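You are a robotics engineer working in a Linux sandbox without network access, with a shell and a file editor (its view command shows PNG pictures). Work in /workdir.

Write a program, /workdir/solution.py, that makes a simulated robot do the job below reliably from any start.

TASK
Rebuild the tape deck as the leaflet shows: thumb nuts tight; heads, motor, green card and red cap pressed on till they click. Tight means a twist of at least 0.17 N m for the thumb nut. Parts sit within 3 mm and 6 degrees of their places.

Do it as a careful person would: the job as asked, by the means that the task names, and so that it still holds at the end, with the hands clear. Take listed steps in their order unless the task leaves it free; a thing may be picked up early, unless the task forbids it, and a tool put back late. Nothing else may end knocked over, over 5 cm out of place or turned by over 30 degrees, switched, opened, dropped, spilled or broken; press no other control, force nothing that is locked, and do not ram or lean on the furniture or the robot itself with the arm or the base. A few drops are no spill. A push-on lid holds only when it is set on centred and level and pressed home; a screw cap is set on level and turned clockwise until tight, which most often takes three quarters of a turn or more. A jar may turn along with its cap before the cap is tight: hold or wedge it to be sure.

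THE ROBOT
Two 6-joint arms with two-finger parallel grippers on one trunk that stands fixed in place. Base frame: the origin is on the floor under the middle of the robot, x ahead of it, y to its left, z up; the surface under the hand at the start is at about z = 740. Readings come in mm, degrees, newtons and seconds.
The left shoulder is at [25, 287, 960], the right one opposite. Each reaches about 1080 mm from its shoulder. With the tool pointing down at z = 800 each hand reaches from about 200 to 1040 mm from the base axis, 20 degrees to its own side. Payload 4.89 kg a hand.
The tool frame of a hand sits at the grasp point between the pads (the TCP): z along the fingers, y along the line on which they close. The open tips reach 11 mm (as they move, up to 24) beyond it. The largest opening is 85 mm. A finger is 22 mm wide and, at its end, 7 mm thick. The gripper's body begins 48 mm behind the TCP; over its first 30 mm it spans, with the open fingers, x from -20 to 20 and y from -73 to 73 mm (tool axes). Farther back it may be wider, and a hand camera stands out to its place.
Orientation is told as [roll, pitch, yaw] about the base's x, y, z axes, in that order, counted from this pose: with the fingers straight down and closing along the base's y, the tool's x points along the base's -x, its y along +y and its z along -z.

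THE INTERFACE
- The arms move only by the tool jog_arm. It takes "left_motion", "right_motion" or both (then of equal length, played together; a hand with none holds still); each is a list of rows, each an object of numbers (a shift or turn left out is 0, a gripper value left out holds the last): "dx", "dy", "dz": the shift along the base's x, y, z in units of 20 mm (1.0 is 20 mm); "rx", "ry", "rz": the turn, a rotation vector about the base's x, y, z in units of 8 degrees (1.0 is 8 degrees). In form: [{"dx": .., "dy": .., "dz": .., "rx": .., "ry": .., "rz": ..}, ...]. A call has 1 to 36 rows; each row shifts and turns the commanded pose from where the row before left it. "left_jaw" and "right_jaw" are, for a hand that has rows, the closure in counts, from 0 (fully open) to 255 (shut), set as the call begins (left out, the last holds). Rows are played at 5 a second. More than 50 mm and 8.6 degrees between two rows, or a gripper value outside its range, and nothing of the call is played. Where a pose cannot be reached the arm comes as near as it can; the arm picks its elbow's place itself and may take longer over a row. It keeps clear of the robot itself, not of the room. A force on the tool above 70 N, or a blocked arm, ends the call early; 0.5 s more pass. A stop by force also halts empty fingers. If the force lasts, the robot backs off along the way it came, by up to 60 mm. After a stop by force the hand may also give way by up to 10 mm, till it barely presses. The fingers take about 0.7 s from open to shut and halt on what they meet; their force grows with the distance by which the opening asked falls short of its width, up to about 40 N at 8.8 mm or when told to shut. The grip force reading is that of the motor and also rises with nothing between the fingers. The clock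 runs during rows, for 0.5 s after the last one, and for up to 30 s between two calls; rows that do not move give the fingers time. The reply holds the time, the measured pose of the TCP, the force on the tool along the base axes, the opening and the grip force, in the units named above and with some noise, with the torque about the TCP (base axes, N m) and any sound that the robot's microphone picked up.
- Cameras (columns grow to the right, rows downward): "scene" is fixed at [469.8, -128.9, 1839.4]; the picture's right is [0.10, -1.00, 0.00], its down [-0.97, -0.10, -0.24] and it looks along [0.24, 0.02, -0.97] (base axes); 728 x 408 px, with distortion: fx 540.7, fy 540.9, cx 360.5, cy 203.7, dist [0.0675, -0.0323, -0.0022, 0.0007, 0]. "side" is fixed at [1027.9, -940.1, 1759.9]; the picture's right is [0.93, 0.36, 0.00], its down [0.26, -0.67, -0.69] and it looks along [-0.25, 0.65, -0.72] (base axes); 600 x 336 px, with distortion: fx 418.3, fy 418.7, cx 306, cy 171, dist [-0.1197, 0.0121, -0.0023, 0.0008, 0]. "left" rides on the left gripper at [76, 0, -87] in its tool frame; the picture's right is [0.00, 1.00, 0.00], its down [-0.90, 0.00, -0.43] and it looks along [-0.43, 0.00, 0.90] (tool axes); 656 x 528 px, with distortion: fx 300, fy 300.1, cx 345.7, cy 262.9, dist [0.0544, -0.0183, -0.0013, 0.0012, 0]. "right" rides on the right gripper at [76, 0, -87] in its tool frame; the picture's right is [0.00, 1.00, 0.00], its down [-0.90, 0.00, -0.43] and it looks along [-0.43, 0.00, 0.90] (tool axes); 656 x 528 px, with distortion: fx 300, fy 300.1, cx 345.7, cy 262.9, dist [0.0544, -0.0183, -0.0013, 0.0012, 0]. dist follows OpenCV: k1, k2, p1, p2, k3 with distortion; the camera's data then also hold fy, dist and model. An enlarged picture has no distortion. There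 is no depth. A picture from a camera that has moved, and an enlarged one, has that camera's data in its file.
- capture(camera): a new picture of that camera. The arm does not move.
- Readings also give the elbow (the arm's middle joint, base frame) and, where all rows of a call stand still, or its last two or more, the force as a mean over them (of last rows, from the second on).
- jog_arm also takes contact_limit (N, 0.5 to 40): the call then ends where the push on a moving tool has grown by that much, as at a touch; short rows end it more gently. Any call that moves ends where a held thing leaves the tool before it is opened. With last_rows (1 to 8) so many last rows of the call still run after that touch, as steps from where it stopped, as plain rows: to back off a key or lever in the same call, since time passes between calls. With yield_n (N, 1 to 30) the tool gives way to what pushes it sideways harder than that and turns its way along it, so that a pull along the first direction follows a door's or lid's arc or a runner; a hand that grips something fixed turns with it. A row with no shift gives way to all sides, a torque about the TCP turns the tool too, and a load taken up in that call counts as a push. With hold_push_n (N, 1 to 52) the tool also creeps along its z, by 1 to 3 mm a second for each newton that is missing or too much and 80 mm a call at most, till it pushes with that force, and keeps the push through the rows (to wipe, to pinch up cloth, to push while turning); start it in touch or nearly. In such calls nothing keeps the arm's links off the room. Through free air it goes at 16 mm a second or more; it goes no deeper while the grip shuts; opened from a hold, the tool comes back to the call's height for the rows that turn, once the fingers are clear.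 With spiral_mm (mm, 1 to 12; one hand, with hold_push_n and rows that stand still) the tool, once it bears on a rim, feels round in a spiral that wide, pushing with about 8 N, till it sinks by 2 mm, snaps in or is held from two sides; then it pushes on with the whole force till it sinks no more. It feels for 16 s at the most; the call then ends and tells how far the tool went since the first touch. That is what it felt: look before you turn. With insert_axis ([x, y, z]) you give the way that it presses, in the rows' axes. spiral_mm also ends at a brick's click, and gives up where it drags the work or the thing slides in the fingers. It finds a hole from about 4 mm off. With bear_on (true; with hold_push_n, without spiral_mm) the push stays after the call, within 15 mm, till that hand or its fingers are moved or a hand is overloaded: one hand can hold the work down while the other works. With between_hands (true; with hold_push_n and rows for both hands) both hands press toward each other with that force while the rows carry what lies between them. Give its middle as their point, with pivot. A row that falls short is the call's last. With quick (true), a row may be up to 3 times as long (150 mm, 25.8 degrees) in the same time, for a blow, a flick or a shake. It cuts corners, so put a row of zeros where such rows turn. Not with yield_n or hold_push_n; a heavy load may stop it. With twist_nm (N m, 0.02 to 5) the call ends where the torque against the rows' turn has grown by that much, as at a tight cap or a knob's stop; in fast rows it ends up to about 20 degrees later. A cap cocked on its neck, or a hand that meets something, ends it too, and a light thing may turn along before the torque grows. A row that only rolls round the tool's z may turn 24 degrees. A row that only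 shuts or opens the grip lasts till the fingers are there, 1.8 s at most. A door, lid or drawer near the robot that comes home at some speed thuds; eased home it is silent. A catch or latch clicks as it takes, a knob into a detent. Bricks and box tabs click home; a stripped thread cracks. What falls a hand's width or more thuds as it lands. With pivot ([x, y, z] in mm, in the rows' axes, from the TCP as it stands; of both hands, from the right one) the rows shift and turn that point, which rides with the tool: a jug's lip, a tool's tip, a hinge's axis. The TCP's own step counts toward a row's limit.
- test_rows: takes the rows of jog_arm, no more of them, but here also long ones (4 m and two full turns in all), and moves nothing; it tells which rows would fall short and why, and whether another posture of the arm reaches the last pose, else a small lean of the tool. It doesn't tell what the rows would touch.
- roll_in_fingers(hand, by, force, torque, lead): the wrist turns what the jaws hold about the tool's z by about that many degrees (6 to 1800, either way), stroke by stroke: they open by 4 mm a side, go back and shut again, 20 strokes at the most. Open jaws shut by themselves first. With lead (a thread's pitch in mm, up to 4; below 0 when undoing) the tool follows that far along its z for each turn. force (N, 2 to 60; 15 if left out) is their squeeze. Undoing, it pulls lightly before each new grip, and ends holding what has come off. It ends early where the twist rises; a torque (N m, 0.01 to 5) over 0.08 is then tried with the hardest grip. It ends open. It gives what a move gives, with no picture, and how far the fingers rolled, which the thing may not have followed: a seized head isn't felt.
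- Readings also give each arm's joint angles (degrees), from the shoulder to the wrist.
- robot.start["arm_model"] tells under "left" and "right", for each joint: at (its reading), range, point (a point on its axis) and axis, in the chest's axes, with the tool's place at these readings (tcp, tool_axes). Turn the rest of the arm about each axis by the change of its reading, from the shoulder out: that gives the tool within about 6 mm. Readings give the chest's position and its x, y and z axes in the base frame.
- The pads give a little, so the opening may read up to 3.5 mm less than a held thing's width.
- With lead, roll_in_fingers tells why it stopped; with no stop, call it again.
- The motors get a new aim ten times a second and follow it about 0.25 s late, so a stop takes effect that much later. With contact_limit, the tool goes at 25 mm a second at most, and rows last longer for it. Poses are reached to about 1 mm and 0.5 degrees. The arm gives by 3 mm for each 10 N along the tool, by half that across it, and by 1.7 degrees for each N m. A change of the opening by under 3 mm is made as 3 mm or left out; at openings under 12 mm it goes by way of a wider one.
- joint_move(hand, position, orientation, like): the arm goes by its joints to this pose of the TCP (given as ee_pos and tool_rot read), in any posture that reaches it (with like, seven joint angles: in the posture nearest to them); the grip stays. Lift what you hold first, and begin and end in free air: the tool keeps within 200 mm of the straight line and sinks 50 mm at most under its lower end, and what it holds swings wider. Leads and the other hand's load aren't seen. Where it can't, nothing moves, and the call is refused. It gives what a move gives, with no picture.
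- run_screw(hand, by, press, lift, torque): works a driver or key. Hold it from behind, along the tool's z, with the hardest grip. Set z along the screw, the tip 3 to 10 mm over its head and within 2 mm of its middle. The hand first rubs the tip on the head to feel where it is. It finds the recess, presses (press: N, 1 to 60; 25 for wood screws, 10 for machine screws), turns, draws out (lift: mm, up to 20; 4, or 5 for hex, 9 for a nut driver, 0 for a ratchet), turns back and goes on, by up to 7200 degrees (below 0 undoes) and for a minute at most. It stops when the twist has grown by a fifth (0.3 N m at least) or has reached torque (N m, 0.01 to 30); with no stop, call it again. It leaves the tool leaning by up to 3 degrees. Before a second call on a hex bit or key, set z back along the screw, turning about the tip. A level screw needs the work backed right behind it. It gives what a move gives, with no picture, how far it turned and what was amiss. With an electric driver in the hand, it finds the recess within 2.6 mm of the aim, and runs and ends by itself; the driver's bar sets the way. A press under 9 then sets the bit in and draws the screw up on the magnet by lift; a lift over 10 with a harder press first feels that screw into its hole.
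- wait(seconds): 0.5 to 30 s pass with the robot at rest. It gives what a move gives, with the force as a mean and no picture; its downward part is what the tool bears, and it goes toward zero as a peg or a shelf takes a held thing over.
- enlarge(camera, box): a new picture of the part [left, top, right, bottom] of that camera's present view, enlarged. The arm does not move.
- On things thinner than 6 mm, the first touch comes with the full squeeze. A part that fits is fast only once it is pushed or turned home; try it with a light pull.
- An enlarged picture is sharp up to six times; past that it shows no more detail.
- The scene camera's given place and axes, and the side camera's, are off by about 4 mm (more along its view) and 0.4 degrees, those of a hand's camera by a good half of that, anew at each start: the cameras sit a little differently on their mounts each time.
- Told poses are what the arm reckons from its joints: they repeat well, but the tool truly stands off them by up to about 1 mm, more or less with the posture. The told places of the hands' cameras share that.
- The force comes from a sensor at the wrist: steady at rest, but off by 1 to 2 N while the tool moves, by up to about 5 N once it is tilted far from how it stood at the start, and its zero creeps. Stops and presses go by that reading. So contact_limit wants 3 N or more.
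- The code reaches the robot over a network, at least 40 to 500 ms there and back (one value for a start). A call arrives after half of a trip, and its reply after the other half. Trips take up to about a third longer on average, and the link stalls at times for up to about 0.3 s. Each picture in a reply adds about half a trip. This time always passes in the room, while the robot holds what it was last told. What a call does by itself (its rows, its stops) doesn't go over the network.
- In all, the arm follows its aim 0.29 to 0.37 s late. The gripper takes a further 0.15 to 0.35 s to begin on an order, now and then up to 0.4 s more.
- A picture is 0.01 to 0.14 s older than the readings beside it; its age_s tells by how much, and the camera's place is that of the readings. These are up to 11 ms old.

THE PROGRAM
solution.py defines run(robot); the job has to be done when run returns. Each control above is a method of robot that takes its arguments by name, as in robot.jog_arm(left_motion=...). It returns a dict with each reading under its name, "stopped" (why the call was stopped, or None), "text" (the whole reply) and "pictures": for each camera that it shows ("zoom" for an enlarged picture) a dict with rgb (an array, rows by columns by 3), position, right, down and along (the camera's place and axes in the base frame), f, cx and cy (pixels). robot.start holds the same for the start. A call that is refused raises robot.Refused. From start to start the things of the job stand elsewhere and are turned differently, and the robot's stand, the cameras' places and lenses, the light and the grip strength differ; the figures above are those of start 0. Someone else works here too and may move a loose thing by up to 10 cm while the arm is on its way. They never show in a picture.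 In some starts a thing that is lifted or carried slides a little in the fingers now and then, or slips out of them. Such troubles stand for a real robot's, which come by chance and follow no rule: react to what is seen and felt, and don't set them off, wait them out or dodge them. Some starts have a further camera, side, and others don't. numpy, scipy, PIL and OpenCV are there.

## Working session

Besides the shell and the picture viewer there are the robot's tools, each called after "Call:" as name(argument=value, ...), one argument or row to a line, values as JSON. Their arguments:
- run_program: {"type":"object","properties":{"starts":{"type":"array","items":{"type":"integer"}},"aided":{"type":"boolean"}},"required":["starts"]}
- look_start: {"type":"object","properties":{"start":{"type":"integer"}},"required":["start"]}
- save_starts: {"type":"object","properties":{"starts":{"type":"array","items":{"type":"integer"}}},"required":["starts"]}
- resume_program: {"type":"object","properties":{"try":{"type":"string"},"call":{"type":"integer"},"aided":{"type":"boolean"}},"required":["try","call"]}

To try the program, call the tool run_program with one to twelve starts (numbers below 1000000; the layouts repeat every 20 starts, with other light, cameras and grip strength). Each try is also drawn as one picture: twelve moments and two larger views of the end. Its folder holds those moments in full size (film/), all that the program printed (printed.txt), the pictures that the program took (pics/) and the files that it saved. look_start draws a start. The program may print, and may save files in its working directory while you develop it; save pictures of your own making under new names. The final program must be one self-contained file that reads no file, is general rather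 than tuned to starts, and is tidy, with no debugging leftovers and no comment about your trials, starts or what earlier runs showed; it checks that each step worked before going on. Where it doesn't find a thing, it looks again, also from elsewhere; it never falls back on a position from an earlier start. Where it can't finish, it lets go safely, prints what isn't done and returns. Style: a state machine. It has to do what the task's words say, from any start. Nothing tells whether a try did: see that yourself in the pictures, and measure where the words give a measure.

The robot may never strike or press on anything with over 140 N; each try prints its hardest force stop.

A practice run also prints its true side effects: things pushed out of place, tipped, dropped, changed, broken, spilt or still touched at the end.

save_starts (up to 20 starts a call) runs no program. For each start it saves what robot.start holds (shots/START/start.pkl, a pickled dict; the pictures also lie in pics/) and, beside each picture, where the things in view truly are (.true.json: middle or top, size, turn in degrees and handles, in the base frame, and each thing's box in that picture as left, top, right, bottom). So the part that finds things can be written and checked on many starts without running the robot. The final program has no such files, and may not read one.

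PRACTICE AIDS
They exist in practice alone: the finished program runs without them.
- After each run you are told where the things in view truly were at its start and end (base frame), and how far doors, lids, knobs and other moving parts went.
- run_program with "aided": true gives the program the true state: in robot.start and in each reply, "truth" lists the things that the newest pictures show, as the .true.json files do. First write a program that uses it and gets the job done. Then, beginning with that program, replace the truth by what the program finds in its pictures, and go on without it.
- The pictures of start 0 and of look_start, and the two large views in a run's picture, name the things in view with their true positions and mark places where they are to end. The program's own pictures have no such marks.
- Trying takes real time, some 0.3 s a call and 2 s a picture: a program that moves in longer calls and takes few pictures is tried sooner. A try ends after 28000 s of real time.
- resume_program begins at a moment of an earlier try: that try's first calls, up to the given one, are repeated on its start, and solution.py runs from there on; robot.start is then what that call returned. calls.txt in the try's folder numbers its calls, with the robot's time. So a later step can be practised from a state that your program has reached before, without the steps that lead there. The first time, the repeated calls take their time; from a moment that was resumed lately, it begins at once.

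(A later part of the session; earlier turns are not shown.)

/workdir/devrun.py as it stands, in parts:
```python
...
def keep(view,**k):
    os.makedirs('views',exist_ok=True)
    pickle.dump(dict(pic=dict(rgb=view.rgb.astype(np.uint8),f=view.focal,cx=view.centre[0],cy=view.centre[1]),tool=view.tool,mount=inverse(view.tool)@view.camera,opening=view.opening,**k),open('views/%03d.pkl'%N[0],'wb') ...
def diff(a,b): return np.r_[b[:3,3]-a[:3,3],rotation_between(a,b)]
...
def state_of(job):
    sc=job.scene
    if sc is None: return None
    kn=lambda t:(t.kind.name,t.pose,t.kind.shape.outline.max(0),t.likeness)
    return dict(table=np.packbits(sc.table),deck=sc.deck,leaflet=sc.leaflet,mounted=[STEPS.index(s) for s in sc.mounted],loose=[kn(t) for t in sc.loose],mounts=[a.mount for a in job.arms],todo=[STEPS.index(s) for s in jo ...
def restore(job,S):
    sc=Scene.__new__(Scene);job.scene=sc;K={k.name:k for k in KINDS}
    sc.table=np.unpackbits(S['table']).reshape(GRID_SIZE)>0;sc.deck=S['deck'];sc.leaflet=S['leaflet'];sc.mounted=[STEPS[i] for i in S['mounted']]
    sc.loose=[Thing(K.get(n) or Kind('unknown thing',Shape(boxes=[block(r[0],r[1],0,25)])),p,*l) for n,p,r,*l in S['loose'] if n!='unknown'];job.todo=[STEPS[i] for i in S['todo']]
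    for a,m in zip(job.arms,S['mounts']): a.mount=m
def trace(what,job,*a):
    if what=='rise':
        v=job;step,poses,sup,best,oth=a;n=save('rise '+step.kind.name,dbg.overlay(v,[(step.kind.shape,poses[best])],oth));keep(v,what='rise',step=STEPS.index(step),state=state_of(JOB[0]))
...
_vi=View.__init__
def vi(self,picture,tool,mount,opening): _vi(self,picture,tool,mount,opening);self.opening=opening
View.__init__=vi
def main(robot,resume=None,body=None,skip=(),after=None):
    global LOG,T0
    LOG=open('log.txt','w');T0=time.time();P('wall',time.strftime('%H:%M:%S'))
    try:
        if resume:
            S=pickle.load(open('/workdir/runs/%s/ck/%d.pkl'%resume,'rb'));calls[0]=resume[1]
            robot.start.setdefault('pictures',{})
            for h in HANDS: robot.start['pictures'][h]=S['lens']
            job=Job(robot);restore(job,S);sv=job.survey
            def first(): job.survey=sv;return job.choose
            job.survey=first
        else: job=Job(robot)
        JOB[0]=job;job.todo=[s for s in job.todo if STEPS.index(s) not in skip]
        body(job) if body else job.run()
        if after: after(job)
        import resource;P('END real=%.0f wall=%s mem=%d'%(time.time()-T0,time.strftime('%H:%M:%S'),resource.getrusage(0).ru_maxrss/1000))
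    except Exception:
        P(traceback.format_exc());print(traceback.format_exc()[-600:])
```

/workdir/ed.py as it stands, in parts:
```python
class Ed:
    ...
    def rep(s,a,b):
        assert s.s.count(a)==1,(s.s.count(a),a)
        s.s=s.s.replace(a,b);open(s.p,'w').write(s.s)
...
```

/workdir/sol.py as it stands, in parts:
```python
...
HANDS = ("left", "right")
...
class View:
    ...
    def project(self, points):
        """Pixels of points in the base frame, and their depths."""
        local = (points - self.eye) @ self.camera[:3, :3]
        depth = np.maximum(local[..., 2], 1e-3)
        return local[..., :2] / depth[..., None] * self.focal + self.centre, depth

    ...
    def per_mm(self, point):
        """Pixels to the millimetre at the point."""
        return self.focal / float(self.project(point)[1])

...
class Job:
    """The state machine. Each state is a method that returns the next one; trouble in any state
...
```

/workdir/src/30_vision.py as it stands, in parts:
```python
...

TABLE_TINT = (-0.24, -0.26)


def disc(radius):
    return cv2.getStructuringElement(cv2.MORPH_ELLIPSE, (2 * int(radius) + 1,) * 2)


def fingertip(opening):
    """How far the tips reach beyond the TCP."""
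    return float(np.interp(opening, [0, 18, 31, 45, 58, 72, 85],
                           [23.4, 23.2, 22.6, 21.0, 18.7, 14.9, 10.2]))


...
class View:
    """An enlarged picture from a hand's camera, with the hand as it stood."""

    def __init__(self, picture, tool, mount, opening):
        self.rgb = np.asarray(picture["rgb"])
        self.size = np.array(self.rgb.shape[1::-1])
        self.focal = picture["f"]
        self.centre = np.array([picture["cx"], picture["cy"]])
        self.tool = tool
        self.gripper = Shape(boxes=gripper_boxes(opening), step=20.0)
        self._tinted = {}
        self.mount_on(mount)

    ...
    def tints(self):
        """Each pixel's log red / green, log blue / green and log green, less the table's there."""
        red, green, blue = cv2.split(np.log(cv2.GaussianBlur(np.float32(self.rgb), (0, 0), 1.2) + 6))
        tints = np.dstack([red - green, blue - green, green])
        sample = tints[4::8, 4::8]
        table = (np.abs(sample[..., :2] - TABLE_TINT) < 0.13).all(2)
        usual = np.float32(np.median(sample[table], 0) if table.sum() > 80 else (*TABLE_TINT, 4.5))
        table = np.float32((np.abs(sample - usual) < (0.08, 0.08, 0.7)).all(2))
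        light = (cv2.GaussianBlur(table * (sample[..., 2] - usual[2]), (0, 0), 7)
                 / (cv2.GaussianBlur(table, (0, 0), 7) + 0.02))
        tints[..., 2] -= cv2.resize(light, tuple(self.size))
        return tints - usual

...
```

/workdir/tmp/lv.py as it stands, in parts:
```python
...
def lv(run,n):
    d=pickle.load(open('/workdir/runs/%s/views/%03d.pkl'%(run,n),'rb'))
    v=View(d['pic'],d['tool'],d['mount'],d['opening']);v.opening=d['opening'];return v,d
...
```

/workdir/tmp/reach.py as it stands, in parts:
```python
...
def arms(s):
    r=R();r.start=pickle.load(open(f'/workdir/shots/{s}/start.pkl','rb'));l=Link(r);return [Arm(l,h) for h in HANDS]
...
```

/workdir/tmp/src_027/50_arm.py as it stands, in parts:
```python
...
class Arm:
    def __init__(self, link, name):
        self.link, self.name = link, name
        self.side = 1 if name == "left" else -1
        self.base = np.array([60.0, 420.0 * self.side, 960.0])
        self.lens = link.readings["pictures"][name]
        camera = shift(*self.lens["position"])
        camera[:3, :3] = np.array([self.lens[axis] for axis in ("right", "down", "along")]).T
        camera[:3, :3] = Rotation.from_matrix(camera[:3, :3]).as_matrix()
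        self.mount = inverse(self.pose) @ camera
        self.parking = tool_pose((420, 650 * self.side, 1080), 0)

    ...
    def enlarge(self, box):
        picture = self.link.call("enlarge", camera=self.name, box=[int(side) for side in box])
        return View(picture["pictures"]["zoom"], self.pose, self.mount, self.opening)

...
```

```bash
cd /workdir && sed -n 1,290p src/70_job.py
```

```text
# ---------------------------------------------------------------- the job

SURVEY = ((500, 330, 0), (780, 330, 0), (790, 420, 20), (690, 40, 0), (500, 40, 0))
SURVEY_HEIGHT = 1080
SURVEY_BOXES = ((0, 0, 370, 298), (286, 0, 656, 298))
SETBACKS = 10           # allowed for one step
TIGHT = 0.17            # N m
PITCH = 1.0             # of the nuts' thread


def around(point, reach):
    return point + reach * np.array([[1, 1, 0], [1, -1, 0], [-1, 1, 0], [-1, -1, 0]])


class Job:
    """The state machine. Each state is a method that returns the next one; trouble in any state
    leads to recover."""

    def __init__(self, robot):
        self.link = Link(robot)
        self.arms = [Arm(self.link, name) for name in HANDS]
        self.scene = None
        self.todo = list(STEPS)
        self.plan = None
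        self.held = None        # the held part's pose in the tool's frame
        self.seat = None        # the tool's pose when it set the part on its pin
        self.tight = False      # whether the nut on that pin has stood the twist
        self.leads = []         # (spot, reach) pairs where a missing part may be
        self.fallen = set()     # the kinds of which a part has fallen, and so may lie any way
        self.moves = 0          # of this step's part from one spot of the table to another
        self.setbacks = []

    def run(self):
        state = self.survey
        while state:
            trace("state", self, state)
            try:
                state = state()
            except Trouble as trouble:
                trace("trouble", self, trouble)
                self.setbacks.append(str(trouble))
                state = self.recover if len(self.setbacks) < SETBACKS else self.give_up

    @property
    def step(self):
        return self.todo[0]

    @property
    def arm(self):
        return self.plan.arm

    # ------------------------------------------------------------ getting about and looking

    def space(self):
        return Space(self.scene.fixtures() + placements(self.scene.loose) if self.scene else [])

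    def travel(self, arm, goal, opening=None):
        """Takes the tool to the goal by a free way, with the other arm out of the way."""
        space = self.space()
        for other in self.arms:
            if other is not arm and distance(other.pose[:3, 3], other.parking[:3, 3]) > 20:
                other.follow(space.route(other, other.parking, other.opening))
        load = np.zeros((0, 3)) if self.held is None else apply(self.held, self.step.kind.shape.outline)
        way = space.route(arm, goal, max(arm.opening, opening or 0), load)
        arm.follow(way, **(arm.jaws(opening) if opening else {}))

    def look_down(self, spot, reach, arms, twist=0, slant=0):
        """A view of all within reach of the spot, as nearly from that side and at that slant as a
        hand gets."""
        spot, space, options = np.array([*spot[:2], min(spot[2], TABLE + 40)]), self.space(), []
        for arm, lean, aside in product(arms, (0, -15, 15, -30, 30, 45), (0, 40, -40, 140, -140)):
            pose = tool_pose(spot, heading(spot - arm.base) + twist + aside, lean) @ shift(0, 0, -100 - reach)
            room = space.room(arm, pose, OPEN)
            if room and room[2] > 20:
                options.append((abs(lean - slant) + max(lean - slant, 0) + abs(aside) / 10
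                                + distance(arm.pose[:3, 3], spot) / 50, arm, pose))
        if not options:
            raise Trouble("no camera gets over the spot")
        _, arm, pose = min(options, key=lambda option: option[0])
        self.travel(arm, pose, OPEN if self.held is None else None)
        return arm.look_at(around(spot, reach))

    def look_round(self, spot, reach, arms, slant=0):
        return [self.look_down(spot, reach, arms, twist, slant) for twist in (0, 110, -110)]

    def calibrate(self, arm):
        middle, space, views = self.scene.deck[:3, 3], self.space(), []
        for twist, height in ((0, 150), (90, 260), (150, 150), (-90, 260), (-150, 150)):
            pose = tool_pose(middle + height * UP, heading(middle - arm.base) + 10 * arm.side + twist)
            nearer = (arm.base - middle) * (1, 1, 0) / distance(arm.base, middle)
            for back in range(0, 160, 20):
                room = space.room(arm, shift(*back * nearer) @ pose, OPEN)
                if room and room[2] > 20 and room[0].stretch < 800:
                    self.travel(arm, shift(*back * nearer) @ pose)
                    views.append(arm.look_at(apply(self.scene.deck, DECK.outline)))
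                    break
        arm.mount, self.scene.deck = calibrate(views, arm.mount, self.scene.deck)
        trace("calibrated", self, arm, views)

    def candidates(self):
        return [thing for thing in self.scene.loose if thing.kind is self.step.kind]

    def hunt(self, views, spot, reach):
        """Adds the step's part to the loose things, if the views show one more near the spot."""
        scene, kind = self.scene, self.step.kind
        sure = [thing for thing in scene.loose if thing.likeness > 0.6 or thing.kind is kind]
        found = hunt(views, kind, spot, reach, scene.fixtures() + placements(sure))
        if found:
            scene.loose = [thing for thing in scene.loose if thing in sure
                           or distance(thing.middle, found.middle) > kind.shape.radius + 10] + [found]
            self.fallen.add(kind)
        return found

    def plan_for(self, thing):
        """Plans the thing's next move; tells whether there is one."""
        plan = Planner(self.scene, self.arms, thing, self.step).plan()
        if not plan and len(self.setbacks) > 1:
            self.scene.loose = [other for other in self.scene.loose if other.kind in KINDS]
            plan = Planner(self.scene, self.arms, thing, self.step).plan()
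        self.plan = plan or self.plan
        return plan is not None

    # ------------------------------------------------------------ the part in the hand

    def gripping(self):
        return -3.5 < self.arm.opening - self.plan.width < 2

    def measure_held(self, view, lifted=True):
        """Finds how the part sits between the pads. While it rests on the table its height is
        known; once it is lifted, it either stays as it was or has slid down or tipped."""
        shape, pose = self.step.kind.shape, view.tool @ self.held
        axes = placed(turn("z", heading(view.tool[:3, 1]) - 90), apply(pose, shape.middle))

        def tried(level, down, tip, spread):
            found = fit([view], shape, twisted(axes, (level, 0, -down, 0, tip, 0)) @ pose, spread, axes)
            moved, turned = apply(found, shape.middle) - axes[:3, 3], rotation_between(pose, found)
            doubt = np.linalg.norm(moved) / 100 + np.linalg.norm(turned) / 200 + (moved[2] > 0.5)
            return support([view], shape, found) - doubt, found

        if lifted:
            score, same = tried(0, 0, 0, (0.1, 0.3, 0.03, 0.03, 0.03, 0.1))
            guesses = [(score + 0.06, same)] + [tried(0, down, tip, (0.1, 0.3, 3, 0.03, 2, 0.1))
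                                                for down in (0, 3, 6, 9) for tip in range(-24, 25, 8)]
        else:
            levels = [0] if self.step.kind is BAR else range(-12, 13, 3)
            guesses = [tried(level, 0, 0, (3, 1, 0.05, 0.1, 0.1, 0.5)) for level in levels]
        before = self.held
        self.held = inverse(view.tool) @ max(guesses, key=lambda guess: guess[0])[1]
        trace("held", self, view, before)

    def look_at_held(self, lifted=True):
        shape = self.step.kind.shape
        middle = apply(self.arm.pose @ self.held, shape.middle)
        self.measure_held(self.arm.look_at(around(middle, shape.radius + 5)), lifted)

    def sight(self):
        """Measures the held part and the deck under it in one picture; tells whether the deck
        is about where it was."""
        arm, step = self.arm, self.step
        part = step.kind.shape, arm.pose @ self.held
        view = arm.look_at(np.vstack([around(apply(self.scene.deck, step.place), 45), apply(part[1], part[0].outline)]))
        if not self.gripping():
            raise Trouble(f"the {step.kind.name} slipped")
        self.measure_held(view)
        before = self.scene.deck
        found = self.scene.refit_deck(view, [part])
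        trace("deck", self, view, before)
        return found

    def seated(self):
        """The tool's pose that puts the held part at its place."""
        step, tool = self.step, self.plan.put
        tool = spin(-lean_of((tool @ self.held)[:3, 2])) @ tool
        if not step.kind.round:
            skew = heading(self.scene.deck[:3, 0]) - heading((tool @ self.held)[:3, 0])
            tool = turn("z", wrap(2 * skew) / 2) @ tool
        return shift(*(apply(self.scene.deck, step.place) - (tool @ self.held)[:3, 3])) @ tool

    def gap(self):
        """How far the held part is above its place."""
        return (self.arm.pose @ self.held)[2, 3] - apply(self.scene.deck, self.step.place)[2]

    def above(self, height):
        """Whether the part is still held, has not clicked, and is so far above its place."""
        return self.gripping() and not self.link.clicked and self.gap() > height

    def held_straight(self):
        return self.held[2, 2] < -np.cos(np.radians(4))

    def let_go(self, height):
        """Opens the fingers a little and takes the tool straight up to this height."""
        arm = self.arm
        if arm.reading("grip_force") > 5:
            arm.set_fingers(arm.opening + 8)
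        self.held = None
        arm.move(raised(arm.pose, max(0, height - arm.pose[2, 3])), 20)

    def take_back(self):
        """Makes the plan end where it began, on the table."""
        self.plan = replace(self.plan, put=self.plan.pick, mounts=False)
        return self.set_aside

    def rise_in(self, view):
        """How far above its place the view shows the step's part; None if it is not on its pin."""
        step, scene = self.step, self.scene
        before = scene.deck
        scene.refit_deck(view, [(step.kind.shape, scene.deck @ shift(*step.place))])
        trace("deck", self, view, before)
        return scene.rise(view, step)

    # ------------------------------------------------------------ states: finding

    def survey(self):
        """Looks over the whole table with both hands."""
        views = {arm: [] for arm in self.arms}
        for arm, (x, y, lean) in product(self.arms, SURVEY):
            self.travel(arm, tool_pose((x, y * arm.side, SURVEY_HEIGHT), 0, lean), OPEN)
            views[arm] += [arm.enlarge(box) for box in SURVEY_BOXES]
        every = [view for arm in self.arms for view in views[arm]]
        if self.scene:
            self.scene.deck = self.scene.find_deck(every)
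        else:
            self.scene = Scene(every)
            for arm in reversed(self.arms):
                self.calibrate(arm)
                for view in views[arm]:
                    view.mount_on(arm.mount)
        self.scene.loose = []
        self.scene.notice(every)
        self.leads = [(apply(self.scene.leaflet, (-20, aside, 0)), 130) for aside in (-130, 130)]
        self.leads.append((self.scene.deck[:3, 3], 170))
        self.leads += [(thing.middle, 50) for thing in sorted(self.scene.loose, key=lambda thing: -thing.likeness)
                       if thing.likeness < 0.75]
        trace("scene", self, every)
        return self.choose

    def choose(self):
        """Picks the part for the next step and plans its move."""
        if not self.todo:
            return self.finish
        place, things = apply(self.scene.deck, self.step.place), self.candidates()
        if things and self.step.kind in self.fallen:
            return self.inspect
        for thing in sorted(things, key=lambda thing: distance(thing.middle, place) - 1000 * thing.likeness):
            if self.plan_for(thing):
                return self.approach
        return self.search

    def search(self):
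        """Follows the next lead to a missing part: on the bare table first, and then on the deck
        and against other things. When there is no lead, it surveys anew."""
        kind = self.step.kind
        if not self.leads:
            raise Trouble(f"there is no {kind.name} that a hand can take")
        spot, reach = self.leads.pop()
        view = self.look_down(spot, reach + 30, self.arms)
        self.scene.notice([view], spot, reach)
        trace("scene", self, [view])
        if len(self.candidates()) < sum(step.kind is kind for step in self.todo):
            self.hunt(self.look_round(spot, reach + 10, self.arms, 15), spot, reach)
        return self.choose

    def inspect(self):
        """Finds from three sides how the last found part of a kind that has fallen lies."""
        thing = self.candidates()[-1]
        views = self.look_round(thing.middle, thing.kind.shape.radius + 25, self.arms, 15)
        self.scene.loose.remove(thing)
        found = self.hunt(views, thing.middle, 21)
        if not found:
            raise Trouble(f"the {thing.kind.name} is not where it seemed to be")
        if not self.plan_for(found):
            raise Trouble(f"no hand can take the {thing.kind.name} where it lies")
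        return self.pick

    def approach(self):
        """Goes over the part and makes sure of it from close by."""
        thing, arm = self.plan.thing, self.arm
        self.travel(arm, raised(self.plan.pick, HOVER), OPEN)
        view = arm.look_at(around(thing.middle, thing.kind.shape.radius + 35))
        self.scene.loose.remove(thing)
        self.scene.notice([view], thing.middle, 30)
        trace("scene", self, [view])
        for found in self.scene.loose:
            if found.kind is thing.kind and distance(found.middle, thing.middle) < 30:
                return self.pick if self.plan_for(found) else self.choose
        self.leads.append((thing.middle, 130))
        if self.setbacks:
            self.fallen.add(thing.kind)
        raise Trouble(f"the {thing.kind.name} is not where it was seen")
```

```bash
cd /workdir && sed -n 290,540p src/70_job.py; cat tmp/wrap.py tmp/exp_slip.py tmp/lv.py tmp/sv2.py tmp/t_hunt.py f.sh
```

```text
        raise Trouble(f"the {thing.kind.name} is not where it was seen")

    def find_deck(self):
        """Looks for the deck all round where it stood."""
        self.scene.deck = self.scene.find_deck(self.look_round(self.scene.deck[:3, 3], 200, [self.arm]))
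        trace("found deck", self, self.scene.deck[:3, 3])
        return self.aim

    # ------------------------------------------------------------ states: handling

    def pick(self):
        plan, arm = self.plan, self.arm
        trace("plan", self)
        self.travel(arm, raised(plan.pick, HOVER), plan.opening)
        self.scene.loose.remove(plan.thing)
        self.leads.append((plan.thing.middle, 130))
        arm.move(raised(plan.pick, 36))
        arm.move(plan.pick, 5, contact_limit=6)
        arm.jog([{}], **arm.jaws(0))
        trace("read", self, "gripped")
        if not self.gripping():
            raise Trouble(f"the fingers missed the {plan.thing.kind.name}")
        self.leads.pop()
        self.held = inverse(arm.pose) @ plan.thing.pose
        self.look_at_held(lifted=False)
        arm.move(raised(plan.pick, HOVER), 20)
        trace("read", self, "lifted")
        return self.aim if plan.mounts else self.set_aside

    def set_aside(self):
        """Sets the part down on the table, to take it again in a better way."""
        plan, arm = self.plan, self.arm
        goal = plan.put @ inverse(plan.pick) @ plan.thing.pose
        self.travel(arm, raised(plan.put, HOVER))
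        self.look_at_held()
        put = goal @ inverse(self.held)
        arm.move(raised(put, 15), 20)
        arm.play(arm.line(arm.pose, raised(put, -7), 4), contact_limit=4)
        trace("read", self, "put")
        self.scene.loose.append(Thing(self.step.kind, goal, 1.0))
        self.let_go(put[2, 3] + HOVER)
        self.moves += 1
        if self.moves > 3:
            raise Trouble(f"the {self.step.kind.name} does not come to lie well")
        return self.choose

    def aim(self):
        """Brings the part over its place, and then just over its pin, measuring each time."""
        arm, step = self.arm, self.step
        self.travel(arm, raised(self.seated(), step.hover))
        if not self.sight():
            self.setbacks.append("the chassis has moved")
            return self.find_deck if len(self.setbacks) < SETBACKS else self.give_up
        if self.held_straight():
            arm.move(raised(self.seated(), step.length + 9), 20)
            self.sight()
        return self.lower if self.held_straight() else self.take_back()

    def lower(self):
        """Sets the part on its pin. Where it sticks it is wiggled, and where it bears on the pin's
        end the hand feels round for the hole."""
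        arm, step, seat = self.arm, self.step, self.seated()
        entry = raised(seat, step.length + 5)
        arm.move(entry, 20)
        arm.settle(entry)
        trace("seat", self, seat, "entry")
        self.link.clicked = self.tight = False
        arm.play(arm.line(arm.pose, raised(seat, -3.5), 4), contact_limit=8)
        trace("seat", self, seat, "lowered")
        entered = step.length - 1.5 if step.fastening else 2.5
        for last in (False, True):
            for force in (12, 22) if step.fastening == "press" else (8,):
                if self.above(entered):
                    arm.press(force, 1.5)
                    trace("seat", self, seat, "wiggled")
            if self.above(step.length - 1.5) and not last:
                arm.jog([{}, {}], hold_push_n=12, spiral_mm=3)
                trace("seat", self, seat, "spiral")
                arm.move(placed(seat @ self.held, (arm.pose @ self.held)[:3, 3]) @ inverse(self.held))
                trace("seat", self, seat, "straightened")
        if not self.link.clicked and not self.above(-2.7):
            raise Trouble(f"the {step.kind.name} has missed its pin")
        if self.above(entered + 0.5):
            raise Trouble(f"the {step.kind.name} does not go on")
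        if step.fastening == "press":
            return self.press
        self.seat = arm.pose
        return self.screw if step.fastening else self.release

    def press(self):
        """Presses the held part ever harder till it clicks. One that does not is let go only if
        it is seen to be on its pin."""
        arm, step, seat = self.arm, self.step, self.seated()
        for force in (22, 32, 40):
            if self.above(-np.inf):
                arm.press(force)
                trace("seat", self, seat, "pushed")
        if not self.link.clicked:
            rise = self.rise_in(arm.look_at(around(apply(self.scene.deck, step.place), 45)))
            if rise is None or rise > step.length - 1:
                raise Trouble(f"the {step.kind.name} does not go on")
        self.seat = arm.pose
        return self.release

    def screw(self):
        """Starts the nut on its thread, runs it down till the twist rises, and nips it up."""
        arm, seat = self.arm, self.seated()
        arm.jog([{}] * 3 + [{"rz": -2.0}] * 5 + [{}], hold_push_n=6)
        trace("seat", self, seat, "started")
        self.seat = arm.pose
        twists = [1.45 * TIGHT, 1.45 * TIGHT, 1.2 * TIGHT, 1.2 * TIGHT]
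        while twists and self.gap() > -4:
            reply = self.link.call("roll_in_fingers", hand=arm.name, by=1800, torque=1.15 * TIGHT, lead=PITCH)
            trace("seat", self, seat, "rolled")
            if arm.opening < self.plan.width / 2:
                break
            if reply["stopped"]:
                self.tight |= "torque asked" in reply["stopped"]
                arm.jog([{"rz": 1.0}] * 3 + [{}])
                arm.jog([{}], **arm.jaws(0))
                stopped = arm.jog([{"rz": -0.25}] * 12, twist_nm=twists.pop(0))["stopped"]
                trace("seat", self, seat, "nipped")
                if stopped:
                    self.tight = True
                    break
        self.seat = arm.pose
        return self.release

    def release(self):
        trace("prerelease", self)
        self.let_go(self.seat[2, 3] + self.step.hover)
        return self.check

    def check(self):
        """Looks whether the part sits at its place, in doubt also from another side."""
        step, arm = self.step, self.arm
        middle = apply(self.scene.deck @ shift(*step.place), step.kind.shape.middle)
        reach = max(45, step.kind.shape.radius + 5)
        rise = self.rise_in(arm.look_at(around(middle, reach)))
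        if not self.link.clicked and (rise is None or rise > 2.5):
            trace("DOUBT", self, rise)
            rise = self.rise_in(self.look_down(middle, reach + 15, [arm], 90))
        if step.fastening == "press" and not self.link.clicked:
            return self.retake if rise is None else self.push
        if step.fastening == "press" or (rise is not None and rise <= 2.5 and (self.tight or not step.fastening)):
            return self.next_step
        return self.retake

    def push(self):
        """Presses a part home with the shut fingertips on its top."""
        arm, step = self.arm, self.step
        top = apply(self.scene.deck, step.place) + UP * (step.kind.shape.outline[:, 2].max() + fingertip(0))
        top = placed(self.seat, top)
        self.travel(arm, raised(top, step.hover))
        arm.move(raised(top, 14), 20, **arm.jaws(0))
        arm.play(arm.line(arm.pose, raised(top, -2), 4), contact_limit=6)
        for force in (30, 52):
            if not self.link.clicked:
                arm.jog([{}] * 10, hold_push_n=force)
                trace("seat", self, top, "pushed top")
        arm.move(raised(top, step.hover), 20)
        arm.set_fingers(OPEN)
        rise = self.rise_in(arm.look_at(around(top[:3, 3] - UP * 35, 45)))
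        if not self.link.clicked and (rise is None or rise > 1.5):
            raise Trouble(f"the {step.kind.name} does not click")
        return self.next_step

    def retake(self):
        """Takes a part that does not sit right up again from where it was let go."""
        arm, step, seat = self.arm, self.step, self.seat
        self.setbacks.append(f"the {step.kind.name} does not sit right")
        if len(self.setbacks) >= SETBACKS:
            return self.give_up
        self.travel(arm, raised(seat, step.hover), self.plan.width + 8)
        self.seat = None
        self.leads.append((seat[:3, 3], 130))
        self.fallen.add(step.kind)
        arm.move(raised(seat, 20))
        arm.play(arm.line(arm.pose, seat, 5), contact_limit=6)
        arm.jog([{}], **arm.jaws(0))
        if step.fastening == "screw" and self.gripping():
            for _ in range(3):
                reply = self.link.call("roll_in_fingers", hand=arm.name, by=-1800, torque=0.5, lead=-PITCH)
                trace("seat", self, seat, "undone")
                if self.gripping():
                    break
        if not self.gripping():
            raise Trouble(f"the fingers missed the {step.kind.name}")
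        self.leads.pop()
        self.held = inverse(self.plan.pick) @ self.plan.thing.pose
        self.look_at_held(lifted=False)
        arm.move(raised(arm.pose, step.hover), 20)
        return self.aim

    def next_step(self):
        self.scene.mounted.append(self.todo.pop(0))
        self.seat, self.moves, self.setbacks = None, 0, []
        return self.choose

    # ------------------------------------------------------------ states: ending and mending

    def recover(self):
        """Gets the hands clear, and takes the job up again from what is known."""
        if self.seat is not None:
            return self.release
        if self.held is not None and not self.gripping():
            self.held = None
            self.fallen.add(self.step.kind)
            self.leads.append((self.arm.pose[:3, 3], 130))
        for arm in self.arms:
            rise = TABLE + 150 - arm.pose[2, 3]
            if self.held is None and arm.reading("grip_force") > 5:
                arm.set_fingers(arm.opening + 8)
            if rise > 0:
                arm.move(raised(arm.pose, rise), 20)
        if self.held is None:
            return self.search if self.leads else self.survey
        if self.plan.mounts:
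            return self.aim if len(self.setbacks) % 3 else self.take_back()
        return self.set_aside

    def finish(self):
        for arm in self.arms:
            self.travel(arm, arm.parking, OPEN)
        print("The tape deck is rebuilt.")

    def give_up(self):
        """Sets down what is held, and tells what is not done."""
        with suppress(Trouble):
            if self.held is not None and self.seat is None and self.gripping():
                self.arm.move(raised(self.arm.pose, max(5, TABLE + 150 - self.arm.pose[2, 3])), 20)
                self.take_back()()
        with suppress(Trouble):
            if self.plan:
                self.let_go(TABLE + 150)
        print(f"Stopped, because {self.setbacks[-1]}.")
        print("Not mounted:", ", ".join(step.kind.name for step in self.todo))


def run(robot):
    Job(robot).run()
import sys; sys.path[:0]=['/workdir','/workdir/tmp']
import devrun
def run(robot): devrun.main(robot)
import devrun
from devrun import *
def body_for(n,late=0.6,skip=(2,18)):
  def body(job):
    seed=int(abs(job.link.readings['left_ee_pos'][0]*10+job.link.readings['right_ee_pos'][1]*1000));rng=np.random.default_rng(seed)
    job.todo=[s for s in job.todo if STEPS.index(s) not in skip]
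    doomed=[job.todo[i] for i in rng.choice(len(job.todo),n,replace=False)]
    P('doomed',[s.kind.name for s in doomed])
    aim=job.aim
    def aim2():
        if job.step not in doomed: return aim()
        doomed.remove(job.step);arm=job.arm
        goal=raised(job.seated(),job.step.hover)
        space=job.space()
        for other in job.arms:
            if other is not arm and distance(other.pose[:3,3],other.parking[:3,3])>20: other.follow(space.route(other,other.parking,other.opening))
        way=space.route(arm,goal,arm.opening,apply(job.held,job.step.kind.shape.outline))
        k=int(len(way)*(rng.uniform(.5,1) if rng.random()<late else rng.uniform(0,.5)));k=max(0,k-3)
        if k: arm.follow(way[:k])
        arm.play(way[k:k+4],**arm.jaws(arm.opening+14));arm.jog([{}],**arm.jaws(0))
        raise Trouble('DROP at deck %s'%apply(inverse(job.scene.deck),arm.pose[:3,3]).round())
    aim2.__name__='aim';job.aim=aim2
    give_up=job.give_up
    def go_on():
        give_up();P('GAVE UP',job.step.kind.name)
        job.todo.pop(0);job.seat,job.moves,job.setbacks,job.held=None,0,[],None
        return job.choose
    job.give_up=go_on
    job.run()
  return body
import sys,pickle;sys.path.insert(0,'/workdir')
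import numpy as np,cv2,sol,dbg
from sol import *
np.set_printoptions(precision=2,suppress=True,linewidth=200)
K={k.name:k for k in KINDS}
def lv(run,n):
    d=pickle.load(open('/workdir/runs/%s/views/%03d.pkl'%(run,n),'rb'))
    v=View(d['pic'],d['tool'],d['mount'],d['opening']);v.opening=d['opening'];return v,d
def diff(a,b): return np.r_[b[:3,3]-a[:3,3],rotation_between(a,b)]
"""survey regression from run folders: python3 tmp/sv2.py 020_start50 ..."""
import sys,glob,json,pickle,collections;sys.path[:0]=['/workdir','/workdir/tmp']
from sol import *
from PIL import Image
np.set_printoptions(precision=2,suppress=True,linewidth=200)
def survey(run):
    R='/workdir/runs/%s/'%run
    S=pickle.load(open(sorted(glob.glob(R+'ck/*.pkl'),key=lambda f:int(f.split('/')[-1][:-4]))[0],'rb'))
    fs=sorted(glob.glob(R+'pics/*_zoom.json'),key=lambda f:int(f.split('/')[-1].split('_')[0]))[:20];V=[]
    for i,f in enumerate(fs):
        j=json.load(open(f));j['rgb']=np.array(Image.open(f[:-4]+'png').convert('RGB'));x,y,l=SURVEY[i%10//2]
        V.append(View(j,tool_pose((x,y*(1 if i<10 else -1),SURVEY_HEIGHT),0,l),S['mounts'][i//10],85))
    return V
if __name__=='__main__':
  want=collections.Counter(s.kind.name for s in STEPS)
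  for pat in sys.argv[1:]:
   for run in sorted(f.split('/')[-1] for f in glob.glob('/workdir/runs/'+pat+'*')):
    V=survey(run);sc=Scene(V);sc.notice(V);have=collections.Counter(t.kind.name for t in sc.loose)
    print(run,'missing',list(want-have),'extra',list(have-want),[(t.kind.name[:9],t.middle[:2].round().tolist(),round(t.likeness,2)) for t in sc.loose if t.likeness<0.66 or t.kind is SHINY_DRUM and t.likeness<.85])
"""offline hunts: python3 tmp/t_hunt.py run[:n,n] ...   (n = first picture number)"""
import sys,glob,time;sys.path.insert(0,'/workdir/tmp')
from lv import *
import devrun,sol
class J: arms=[]
got=[]
sol.trace=lambda what,*a: got.append(a[-1])
ims=[]
for arg in sys.argv[1:]:
  run,_,sel=arg.partition(':')
  ns=[int(f[-7:-4]) for f in sorted(glob.glob('/workdir/runs/%s/views/*.pkl'%run)) if pickle.load(open(f,'rb')).get('what')=='wide']
  for i in range(0,len(ns),3):
    if sel and str(ns[i]) not in sel.split(','): continue
    vd=[lv(run,n) for n in ns[i:i+3]];vs=[v for v,d in vd];d=vd[0][1];j=J();devrun.restore(j,d['state']);sc=j.scene;kind=K[d['kind']]
    oth=sc.fixtures()+placements(t for t in sc.loose if t.likeness>.6 or t.kind is kind);t0=time.time()
    t=hunt(vs,kind,d['spot'],d.get('reach',130),oth);things=sorted(got[-1],key=lambda q:-q.likeness);seen=[]
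    for q in things:
        if all(np.linalg.norm(q.middle-r.middle)>3 or q.pose[:3,2]@r.pose[:3,2]<.95 for r in seen): seen.append(q)
    print(run[-2:],ns[i],kind.name,'%.0fs'%(time.time()-t0),' | '.join('%s %s %.2f'%(q.middle.round(),q.pose[:3,2],q.likeness) for q in seen[:2]),flush=True)
    if t:
        row=[]
        for v in vs:
            im=dbg.overlay(v,[(kind.shape,t.pose)],oth,scale=2);c=v.project(t.middle)[0]*2;w=int(2*2.6*kind.shape.radius*v.per_mm(t.middle));row.append(cv2.resize(cv2.getRectSubPix(im,(w,w),tuple(c)),(200,200)))
        ims.append(np.vstack(row))
if ims: cv2.imwrite('/workdir/tmp/o.png',np.hstack(ims))
f () 
{ 
    sh lg.sh $1 400 | sed -e 's/stopped in row [0-9]* ([a-z]* hand): //; s/; the commanded pose.*trip//; s/; the commanded pose[^[]*/ /; s/the [a-z]* tool went since the first touch/went/; s/open [0-9.]* grip [0-9]* //; s/ real=.*//' | awk -v a="$2" -v b="$3" '/^==/{match($0,/call [0-9]+/);c=substr($0,RSTART+5,RLENGTH-5)+0} c>=a&&c<=b' | grep -v -E '^== (choose|release|check|recover)|lifted' | cut -c1-${4:-190}
}
```

```bash
cd /workdir && cat tmp/t_tint2.py; cat ed.py; ls shots | wc -l; ls runs | tail -20; df -h /workdir | tail -1; nproc; free -g
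```

```text
import sys,glob;sys.path.insert(0,'/workdir/tmp')
from lv import *
from PIL import Image
def tt(rgbs):
    s=np.vstack([np.log(cv2.GaussianBlur(np.float32(r),(0,0),1.2)+6)[4::8,4::8].reshape(-1,3) for r in rgbs]);c=s[:,::2]-s[:,1:2];g=c.sum(1)
    sel=np.abs(g-np.percentile(g,10))<.08
    return np.median(c[sel],0),sel.mean()
out=[]
for R in sorted(glob.glob('/workdir/runs/019*')+glob.glob('/workdir/runs/020*')+glob.glob('/workdir/runs/02[78]*')):
    fs=sorted(glob.glob(R+'/pics/*_zoom.png'),key=lambda f:int(f.split('/')[-1].split('_')[0]))[:20];row=[]
    for i,h in enumerate(HANDS):
        a,sa=tt([np.array(Image.open(R+'/pics/000_%s.png'%h).convert('RGB'))]);b,sb=tt([np.array(Image.open(f).convert('RGB')) for f in fs[10*i:10*i+10]])
        row.append('%s %.2f %s %.2f'%(a,sa,b-a,sb))
    print(R[-2:],' | '.join(row))
class Ed:
    def __init__(s,p): s.p='/workdir/'+p;s.s=open(s.p).read()
    def rep(s,a,b):
        assert s.s.count(a)==1,(s.s.count(a),a)
        s.s=s.s.replace(a,b);open(s.p,'w').write(s.s)
    def between(s,a,b,new):
        assert s.s.count(a)==1,(s.s.count(a),a)
        i=s.s.index(a);j=s.s.index(b,i+1);s.s=s.s[:i]+new+s.s[j:];open(s.p,'w').write(s.s)
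20
021_start51
022_start51
023_start53
024_start53
025_start53
026_start51
027_start54
027_start55
027_start56
027_start57
027_start58
027_start59
027_start60
027_start61
028_start62
028_start63
028_start64
028_start65
028_start66
028_start67
/dev/vda        252G   19G   63G  24% /
2
               total        used        free      shared  buff/cache   available
Mem:               3           0           2           0           0           3
Swap:              0           0           0
```

```bash
cd /workdir && cat > tmp/e1.py <<'EOF'
import sys;sys.path.insert(0,'/workdir')
from ed import Ed
e=Ed('src/30_vision.py')
e.rep('''TABLE_TINT = (-0.24, -0.26)


def disc''','''def disc''')
e.rep('''def fingertip(opening):''','''def tints_of(rgb):
    """Each pixel's log red / green, log blue / green and log green."""
    red, green, blue = cv2.split(np.log(cv2.GaussianBlur(np.float32(rgb), (0, 0), 1.2) + 6))
    return np.dstack([red - green, blue - green, green])


def table_hue(rgb):
    """The first two tints of the table, which is the greenest large thing in a picture."""
    hues = tints_of(rgb)[4::8, 4::8, :2].reshape(-1, 2)
    sums = hues.sum(1)
    return np.median(hues[np.abs(sums - np.percentile(sums, 10)) < 0.08], 0)


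def fingertip(opening):''')
e.rep('''    def __init__(self, picture, tool, mount, opening):
        self.rgb = np.asarray(picture["rgb"])
''','''    def __init__(self, picture, tool, mount, opening, hue):
        self.rgb = np.asarray(picture["rgb"])
        self.hue = hue
''')
e.rep('''        """Each pixel's log red / green, log blue / green and log green, less the table's there."""
        red, green, blue = cv2.split(np.log(cv2.GaussianBlur(np.float32(self.rgb), (0, 0), 1.2) + 6))
        tints = np.dstack([red - green, blue - green, green])
        sample = tints[4::8, 4::8]
        table = (np.abs(sample[..., :2] - TABLE_TINT) < 0.13).all(2)
        usual = np.float32(np.median(sample[table], 0) if table.sum() > 80 else (*TABLE_TINT, 4.5))
''','''        """Each pixel's tints, less the table's there."""
        tints = tints_of(self.rgb)
        sample = tints[4::8, 4::8]
        table = (np.abs(sample[..., :2] - self.hue) < 0.1).all(2)
        usual = np.float32(np.median(sample[table], 0) if table.sum() > 80 else (*self.hue, 4.5))
''')
e=Ed('src/50_arm.py')
e.rep('''        self.lens = link.readings["pictures"][name]
''','''        self.lens = link.readings["pictures"][name]
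        self.hue = table_hue(self.lens["rgb"])
''')
e.rep('''self.pose, self.mount, self.opening)''','''self.pose, self.mount, self.opening, self.hue)''')
e=Ed('devrun.py')
e.rep("opening=view.opening,**k)","opening=view.opening,hue=view.hue,**k)")
e.rep("lens=job.arms[0].lens)","lens=job.arms[0].lens,hues=[a.hue for a in job.arms])")
e.rep("    for a,m in zip(job.arms,S['mounts']): a.mount=m\n","    for a,m in zip(job.arms,S['mounts']): a.mount=m\n    for a,h in zip(job.arms,S.get('hues',())): a.hue=h\n")
e.rep("def vi(self,picture,tool,mount,opening): _vi(self,picture,tool,mount,opening);","def vi(self,picture,tool,mount,opening,hue): _vi(self,picture,tool,mount,opening,hue);")
e.rep("            job=Job(robot);restore(job,S);","            job=Job(robot)\n            for a in job.arms: a.hue=table_hue(cv2.imread('/workdir/runs/%s/pics/000_%s.png'%(resume[0],a.name))[...,::-1])\n            restore(job,S);")
e=Ed('tmp/lv.py')
e.rep("    v=View(d['pic'],d['tool'],d['mount'],d['opening']);","""    if 'hue' not in d:
        try:
            i=int(np.argmin([np.abs(m-d['mount']).sum() for m in d['state']['mounts']]));d['hue']=table_hue(cv2.imread('/workdir/runs/%s/pics/000_%s.png'%(run,HANDS[i]))[...,::-1])
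        except Exception: d['hue']=np.array([-.24,-.26])
    v=View(d['pic'],d['tool'],d['mount'],d['opening'],d['hue']);""")
e=Ed('tmp/sv2.py')
e.rep("S['mounts'][i//10],85))","S['mounts'][i//10],85,table_hue(np.array(Image.open(R+'pics/000_%s.png'%HANDS[i//10]).convert('RGB')))))")
EOF
python3 tmp/e1.py && sh build.sh && (timeout 560 python3 tmp/sv2.py 028 027 & timeout 560 python3 tmp/sv2.py 019 020 ; wait)
```

```text
019_start40 missing [] extra [] []
019_start41 missing [] extra [] []
019_start42 missing [] extra ['pinch roller'] [('pinch rol', [507.0, -118.0], 0.61)]
019_start43 missing [] extra [] [('shiny dru', [929.0, -112.0], 0.82)]
019_start44 missing [] extra [] []
019_start46 missing [] extra ['unknown thing'] [('shiny dru', [823.0, -300.0], 0.79), ('unknown t', [796.0, 559.0], 0.0)]
020_start45 missing [] extra [] []
020_start47 missing [] extra [] []
020_start48 missing [] extra [] []
020_start49 missing [] extra [] []
020_start50 missing [] extra [] [('shiny dru', [528.0, -488.0], 0.82)]
020_start51 missing [] extra [] []
020_start52 missing [] extra [] []
020_start53 missing [] extra [] []
028_start62 missing [] extra [] []
028_start63 missing [] extra [] [('shiny dru', [933.0, -113.0], 0.83)]
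028_start64 missing [] extra [] []
028_start65 missing [] extra [] []
028_start66 missing [] extra [] []
028_start67 missing [] extra [] []
027_start54 missing [] extra [] []
027_start55 missing [] extra [] []
027_start56 missing [] extra [] []
027_start57 missing [] extra [] []
027_start58 missing [] extra [] []
027_start59 missing [] extra [] []
027_start60 missing [] extra [] []
027_start61 missing [] extra [] []
```

```bash
cd /workdir && python3 - <<'EOF'
import sys,glob;sys.path.insert(0,'/workdir')
from sol import *
np.set_printoptions(precision=2,suppress=True)
fs=sorted(glob.glob('shots/*/pics/000_left.png')+glob.glob('runs/*/pics/000_left.png'))
H=[]
for f in fs:
    for h in HANDS:
        rgb=cv2.imread(f.replace('left',h))[...,::-1];hue=table_hue(rgb);t=tints_of(rgb)[4::8,4::8,:2]
        H.append((*hue,(np.abs(t-hue)<.08).all(2).mean()))
H=np.array(H);print(len(H),H.min(0),H.max(0),np.sort(H[:,2])[:10])
EOF
```

```text
96 [-0.29 -0.33  0.26] [-0.08 -0.18  0.57] [0.26 0.27 0.27 0.28 0.29 0.29 0.29 0.3  0.31 0.31]
```

```bash
cd /workdir && for r in runs/02[1-8]*; do awk -v r=$(basename $r) '/^==/{k=$0} /hunt/ && k ~ /red cap/ {print r, $0}' $r/log.txt 2>/dev/null | cut -c1-220; done
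```

```text
028_start62   #121 hunt 
028_start62   #125 hunt 
028_start62   #129 hunt 
028_start62   #132 hunt [728. 274. 746.] [-0.24 -0.97 -0.05] 0.76 | [728. 274. 746.] [0.24 0.97 0.05] 0.75 | [728. 274. 745.] [-0.15 -0.94  0.29] 0.69
028_start62   #137 hunt [724. 150. 747.] [0.87 0.5  0.03] 0.99 | [724. 150. 747.] [-0.86 -0.5  -0.03] 0.98 | [724. 150. 746.] [ 0.28 -0.05 -0.96] 0.66
028_start62   #142 hunt [750. 150. 745.] [-0. -0.  1.] 1.10 | [750. 150. 745.] [ 0.01 -0.   -1.  ] 1.00 | [749. 150. 745.] [-0.58 -0.81  0.04] 0.55
028_start64   #118 hunt [719.  24. 768.] [ 0.14  0.13 -0.98] 0.73 | [719.  24. 768.] [-0.12 -0.11  0.99] 0.72 | [719.  23. 770.] [0.16 0.26 0.95] 0.55
028_start64   #121 hunt [719.  24. 770.] [-0.01 -0.01 -1.  ] 0.95 | [719.  24. 770.] [0.01 0.01 1.  ] 0.94 | [719.  24. 770.] [ 0.84 -0.53 -0.05] 0.54
028_start64   #126 hunt [723. 153. 747.] [ 0.86 -0.51  0.03] 0.94 | [723. 153. 747.] [-0.86  0.51 -0.03] 0.94 | [722. 153. 747.] [ 0.84 -0.45 -0.3 ] 0.62
028_start64   #131 hunt [722. 151. 745.] [0. 0. 1.] 0.99 | [722. 151. 745.] [ 0.01  0.01 -1.  ] 0.90 | [722. 151. 746.] [ 0.77 -0.61 -0.19] 0.58
028_start64   #144 hunt [723. 151. 745.] [-0. -0.  1.] 1.09 | [723. 151. 745.] [ 0.01  0.01 -1.  ] 1.00 | [723. 151. 745.] [ 0.75  0.64 -0.17] 0.65
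028_start66   #133 hunt [636. -13. 768.] [-0.07  0.01  1.  ] 0.91 | [635. -13. 768.] [ 0.04 -0.02 -1.  ] 0.91 | [635. -13. 769.] [-0.25 -0.64  0.72] 0.54
028_start66   #136 hunt [635. -13. 769.] [-0.01  0.01 -1.  ] 1.00 | [636. -13. 769.] [-0.01  0.01  1.  ] 0.99 | [635. -13. 769.] [ 0.31  0.94 -0.11] 0.53
028_start66   #141 hunt [524.  28. 746.] [ 0.52 -0.86 -0.02] 0.93 | [524.  28. 747.] [-0.52  0.85  0.01] 0.93 | [524.  27. 746.] [ 0.34 -0.32  0.89] 0.66
028_start66   #146 hunt [524.  26. 745.] [ 0. -0.  1.] 1.01 | [524.  26. 745.] [-0.01  0.01 -1.  ] 0.97 | [525.  26. 745.] [-0.53  0.84 -0.09] 0.62
028_start66   #159 hunt [522.  24. 745.] [-0. -0.  1.] 1.05 | [522.  24. 745.] [ 0.    0.01 -1.  ] 0.96 | [522.  24. 745.] [ 0.52 -0.85  0.11] 0.61
```

```bash
cd /workdir && cat > tmp/t_cap.py <<'EOF'
import sys;sys.path.insert(0,'/workdir/tmp')
from lv import *
import devrun
cases=[('028_start62',132,(728,274,746)),('028_start62',137,(724,150,747)),('028_start62',142,(750,150,745)),('028_start64',121,(719,24,770)),('028_start64',126,(723,153,747)),('028_start64',131,(722,151,745)),('028_start66',136,(635,-13,769)),('028_start66',141,(524,28,746)),('028_start66',146,(524,26,745))]
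cols=[]
for run,n,p in cases:
    col=[]
    for i in range(3):
        v,d=lv(run,n+i);c=v.project(np.array(p,float))[0];w=int(30*v.per_mm(np.array(p,float)))
        col.append(cv2.resize(cv2.getRectSubPix(np.ascontiguousarray(v.rgb[...,::-1]),(w,w),tuple(c)),(150,150),interpolation=cv2.INTER_CUBIC))
    cols.append(np.vstack(col))
cv2.imwrite('tmp/o.png',np.hstack(cols))
EOF
python3 tmp/t_cap.py
```

```text
(no output)
```

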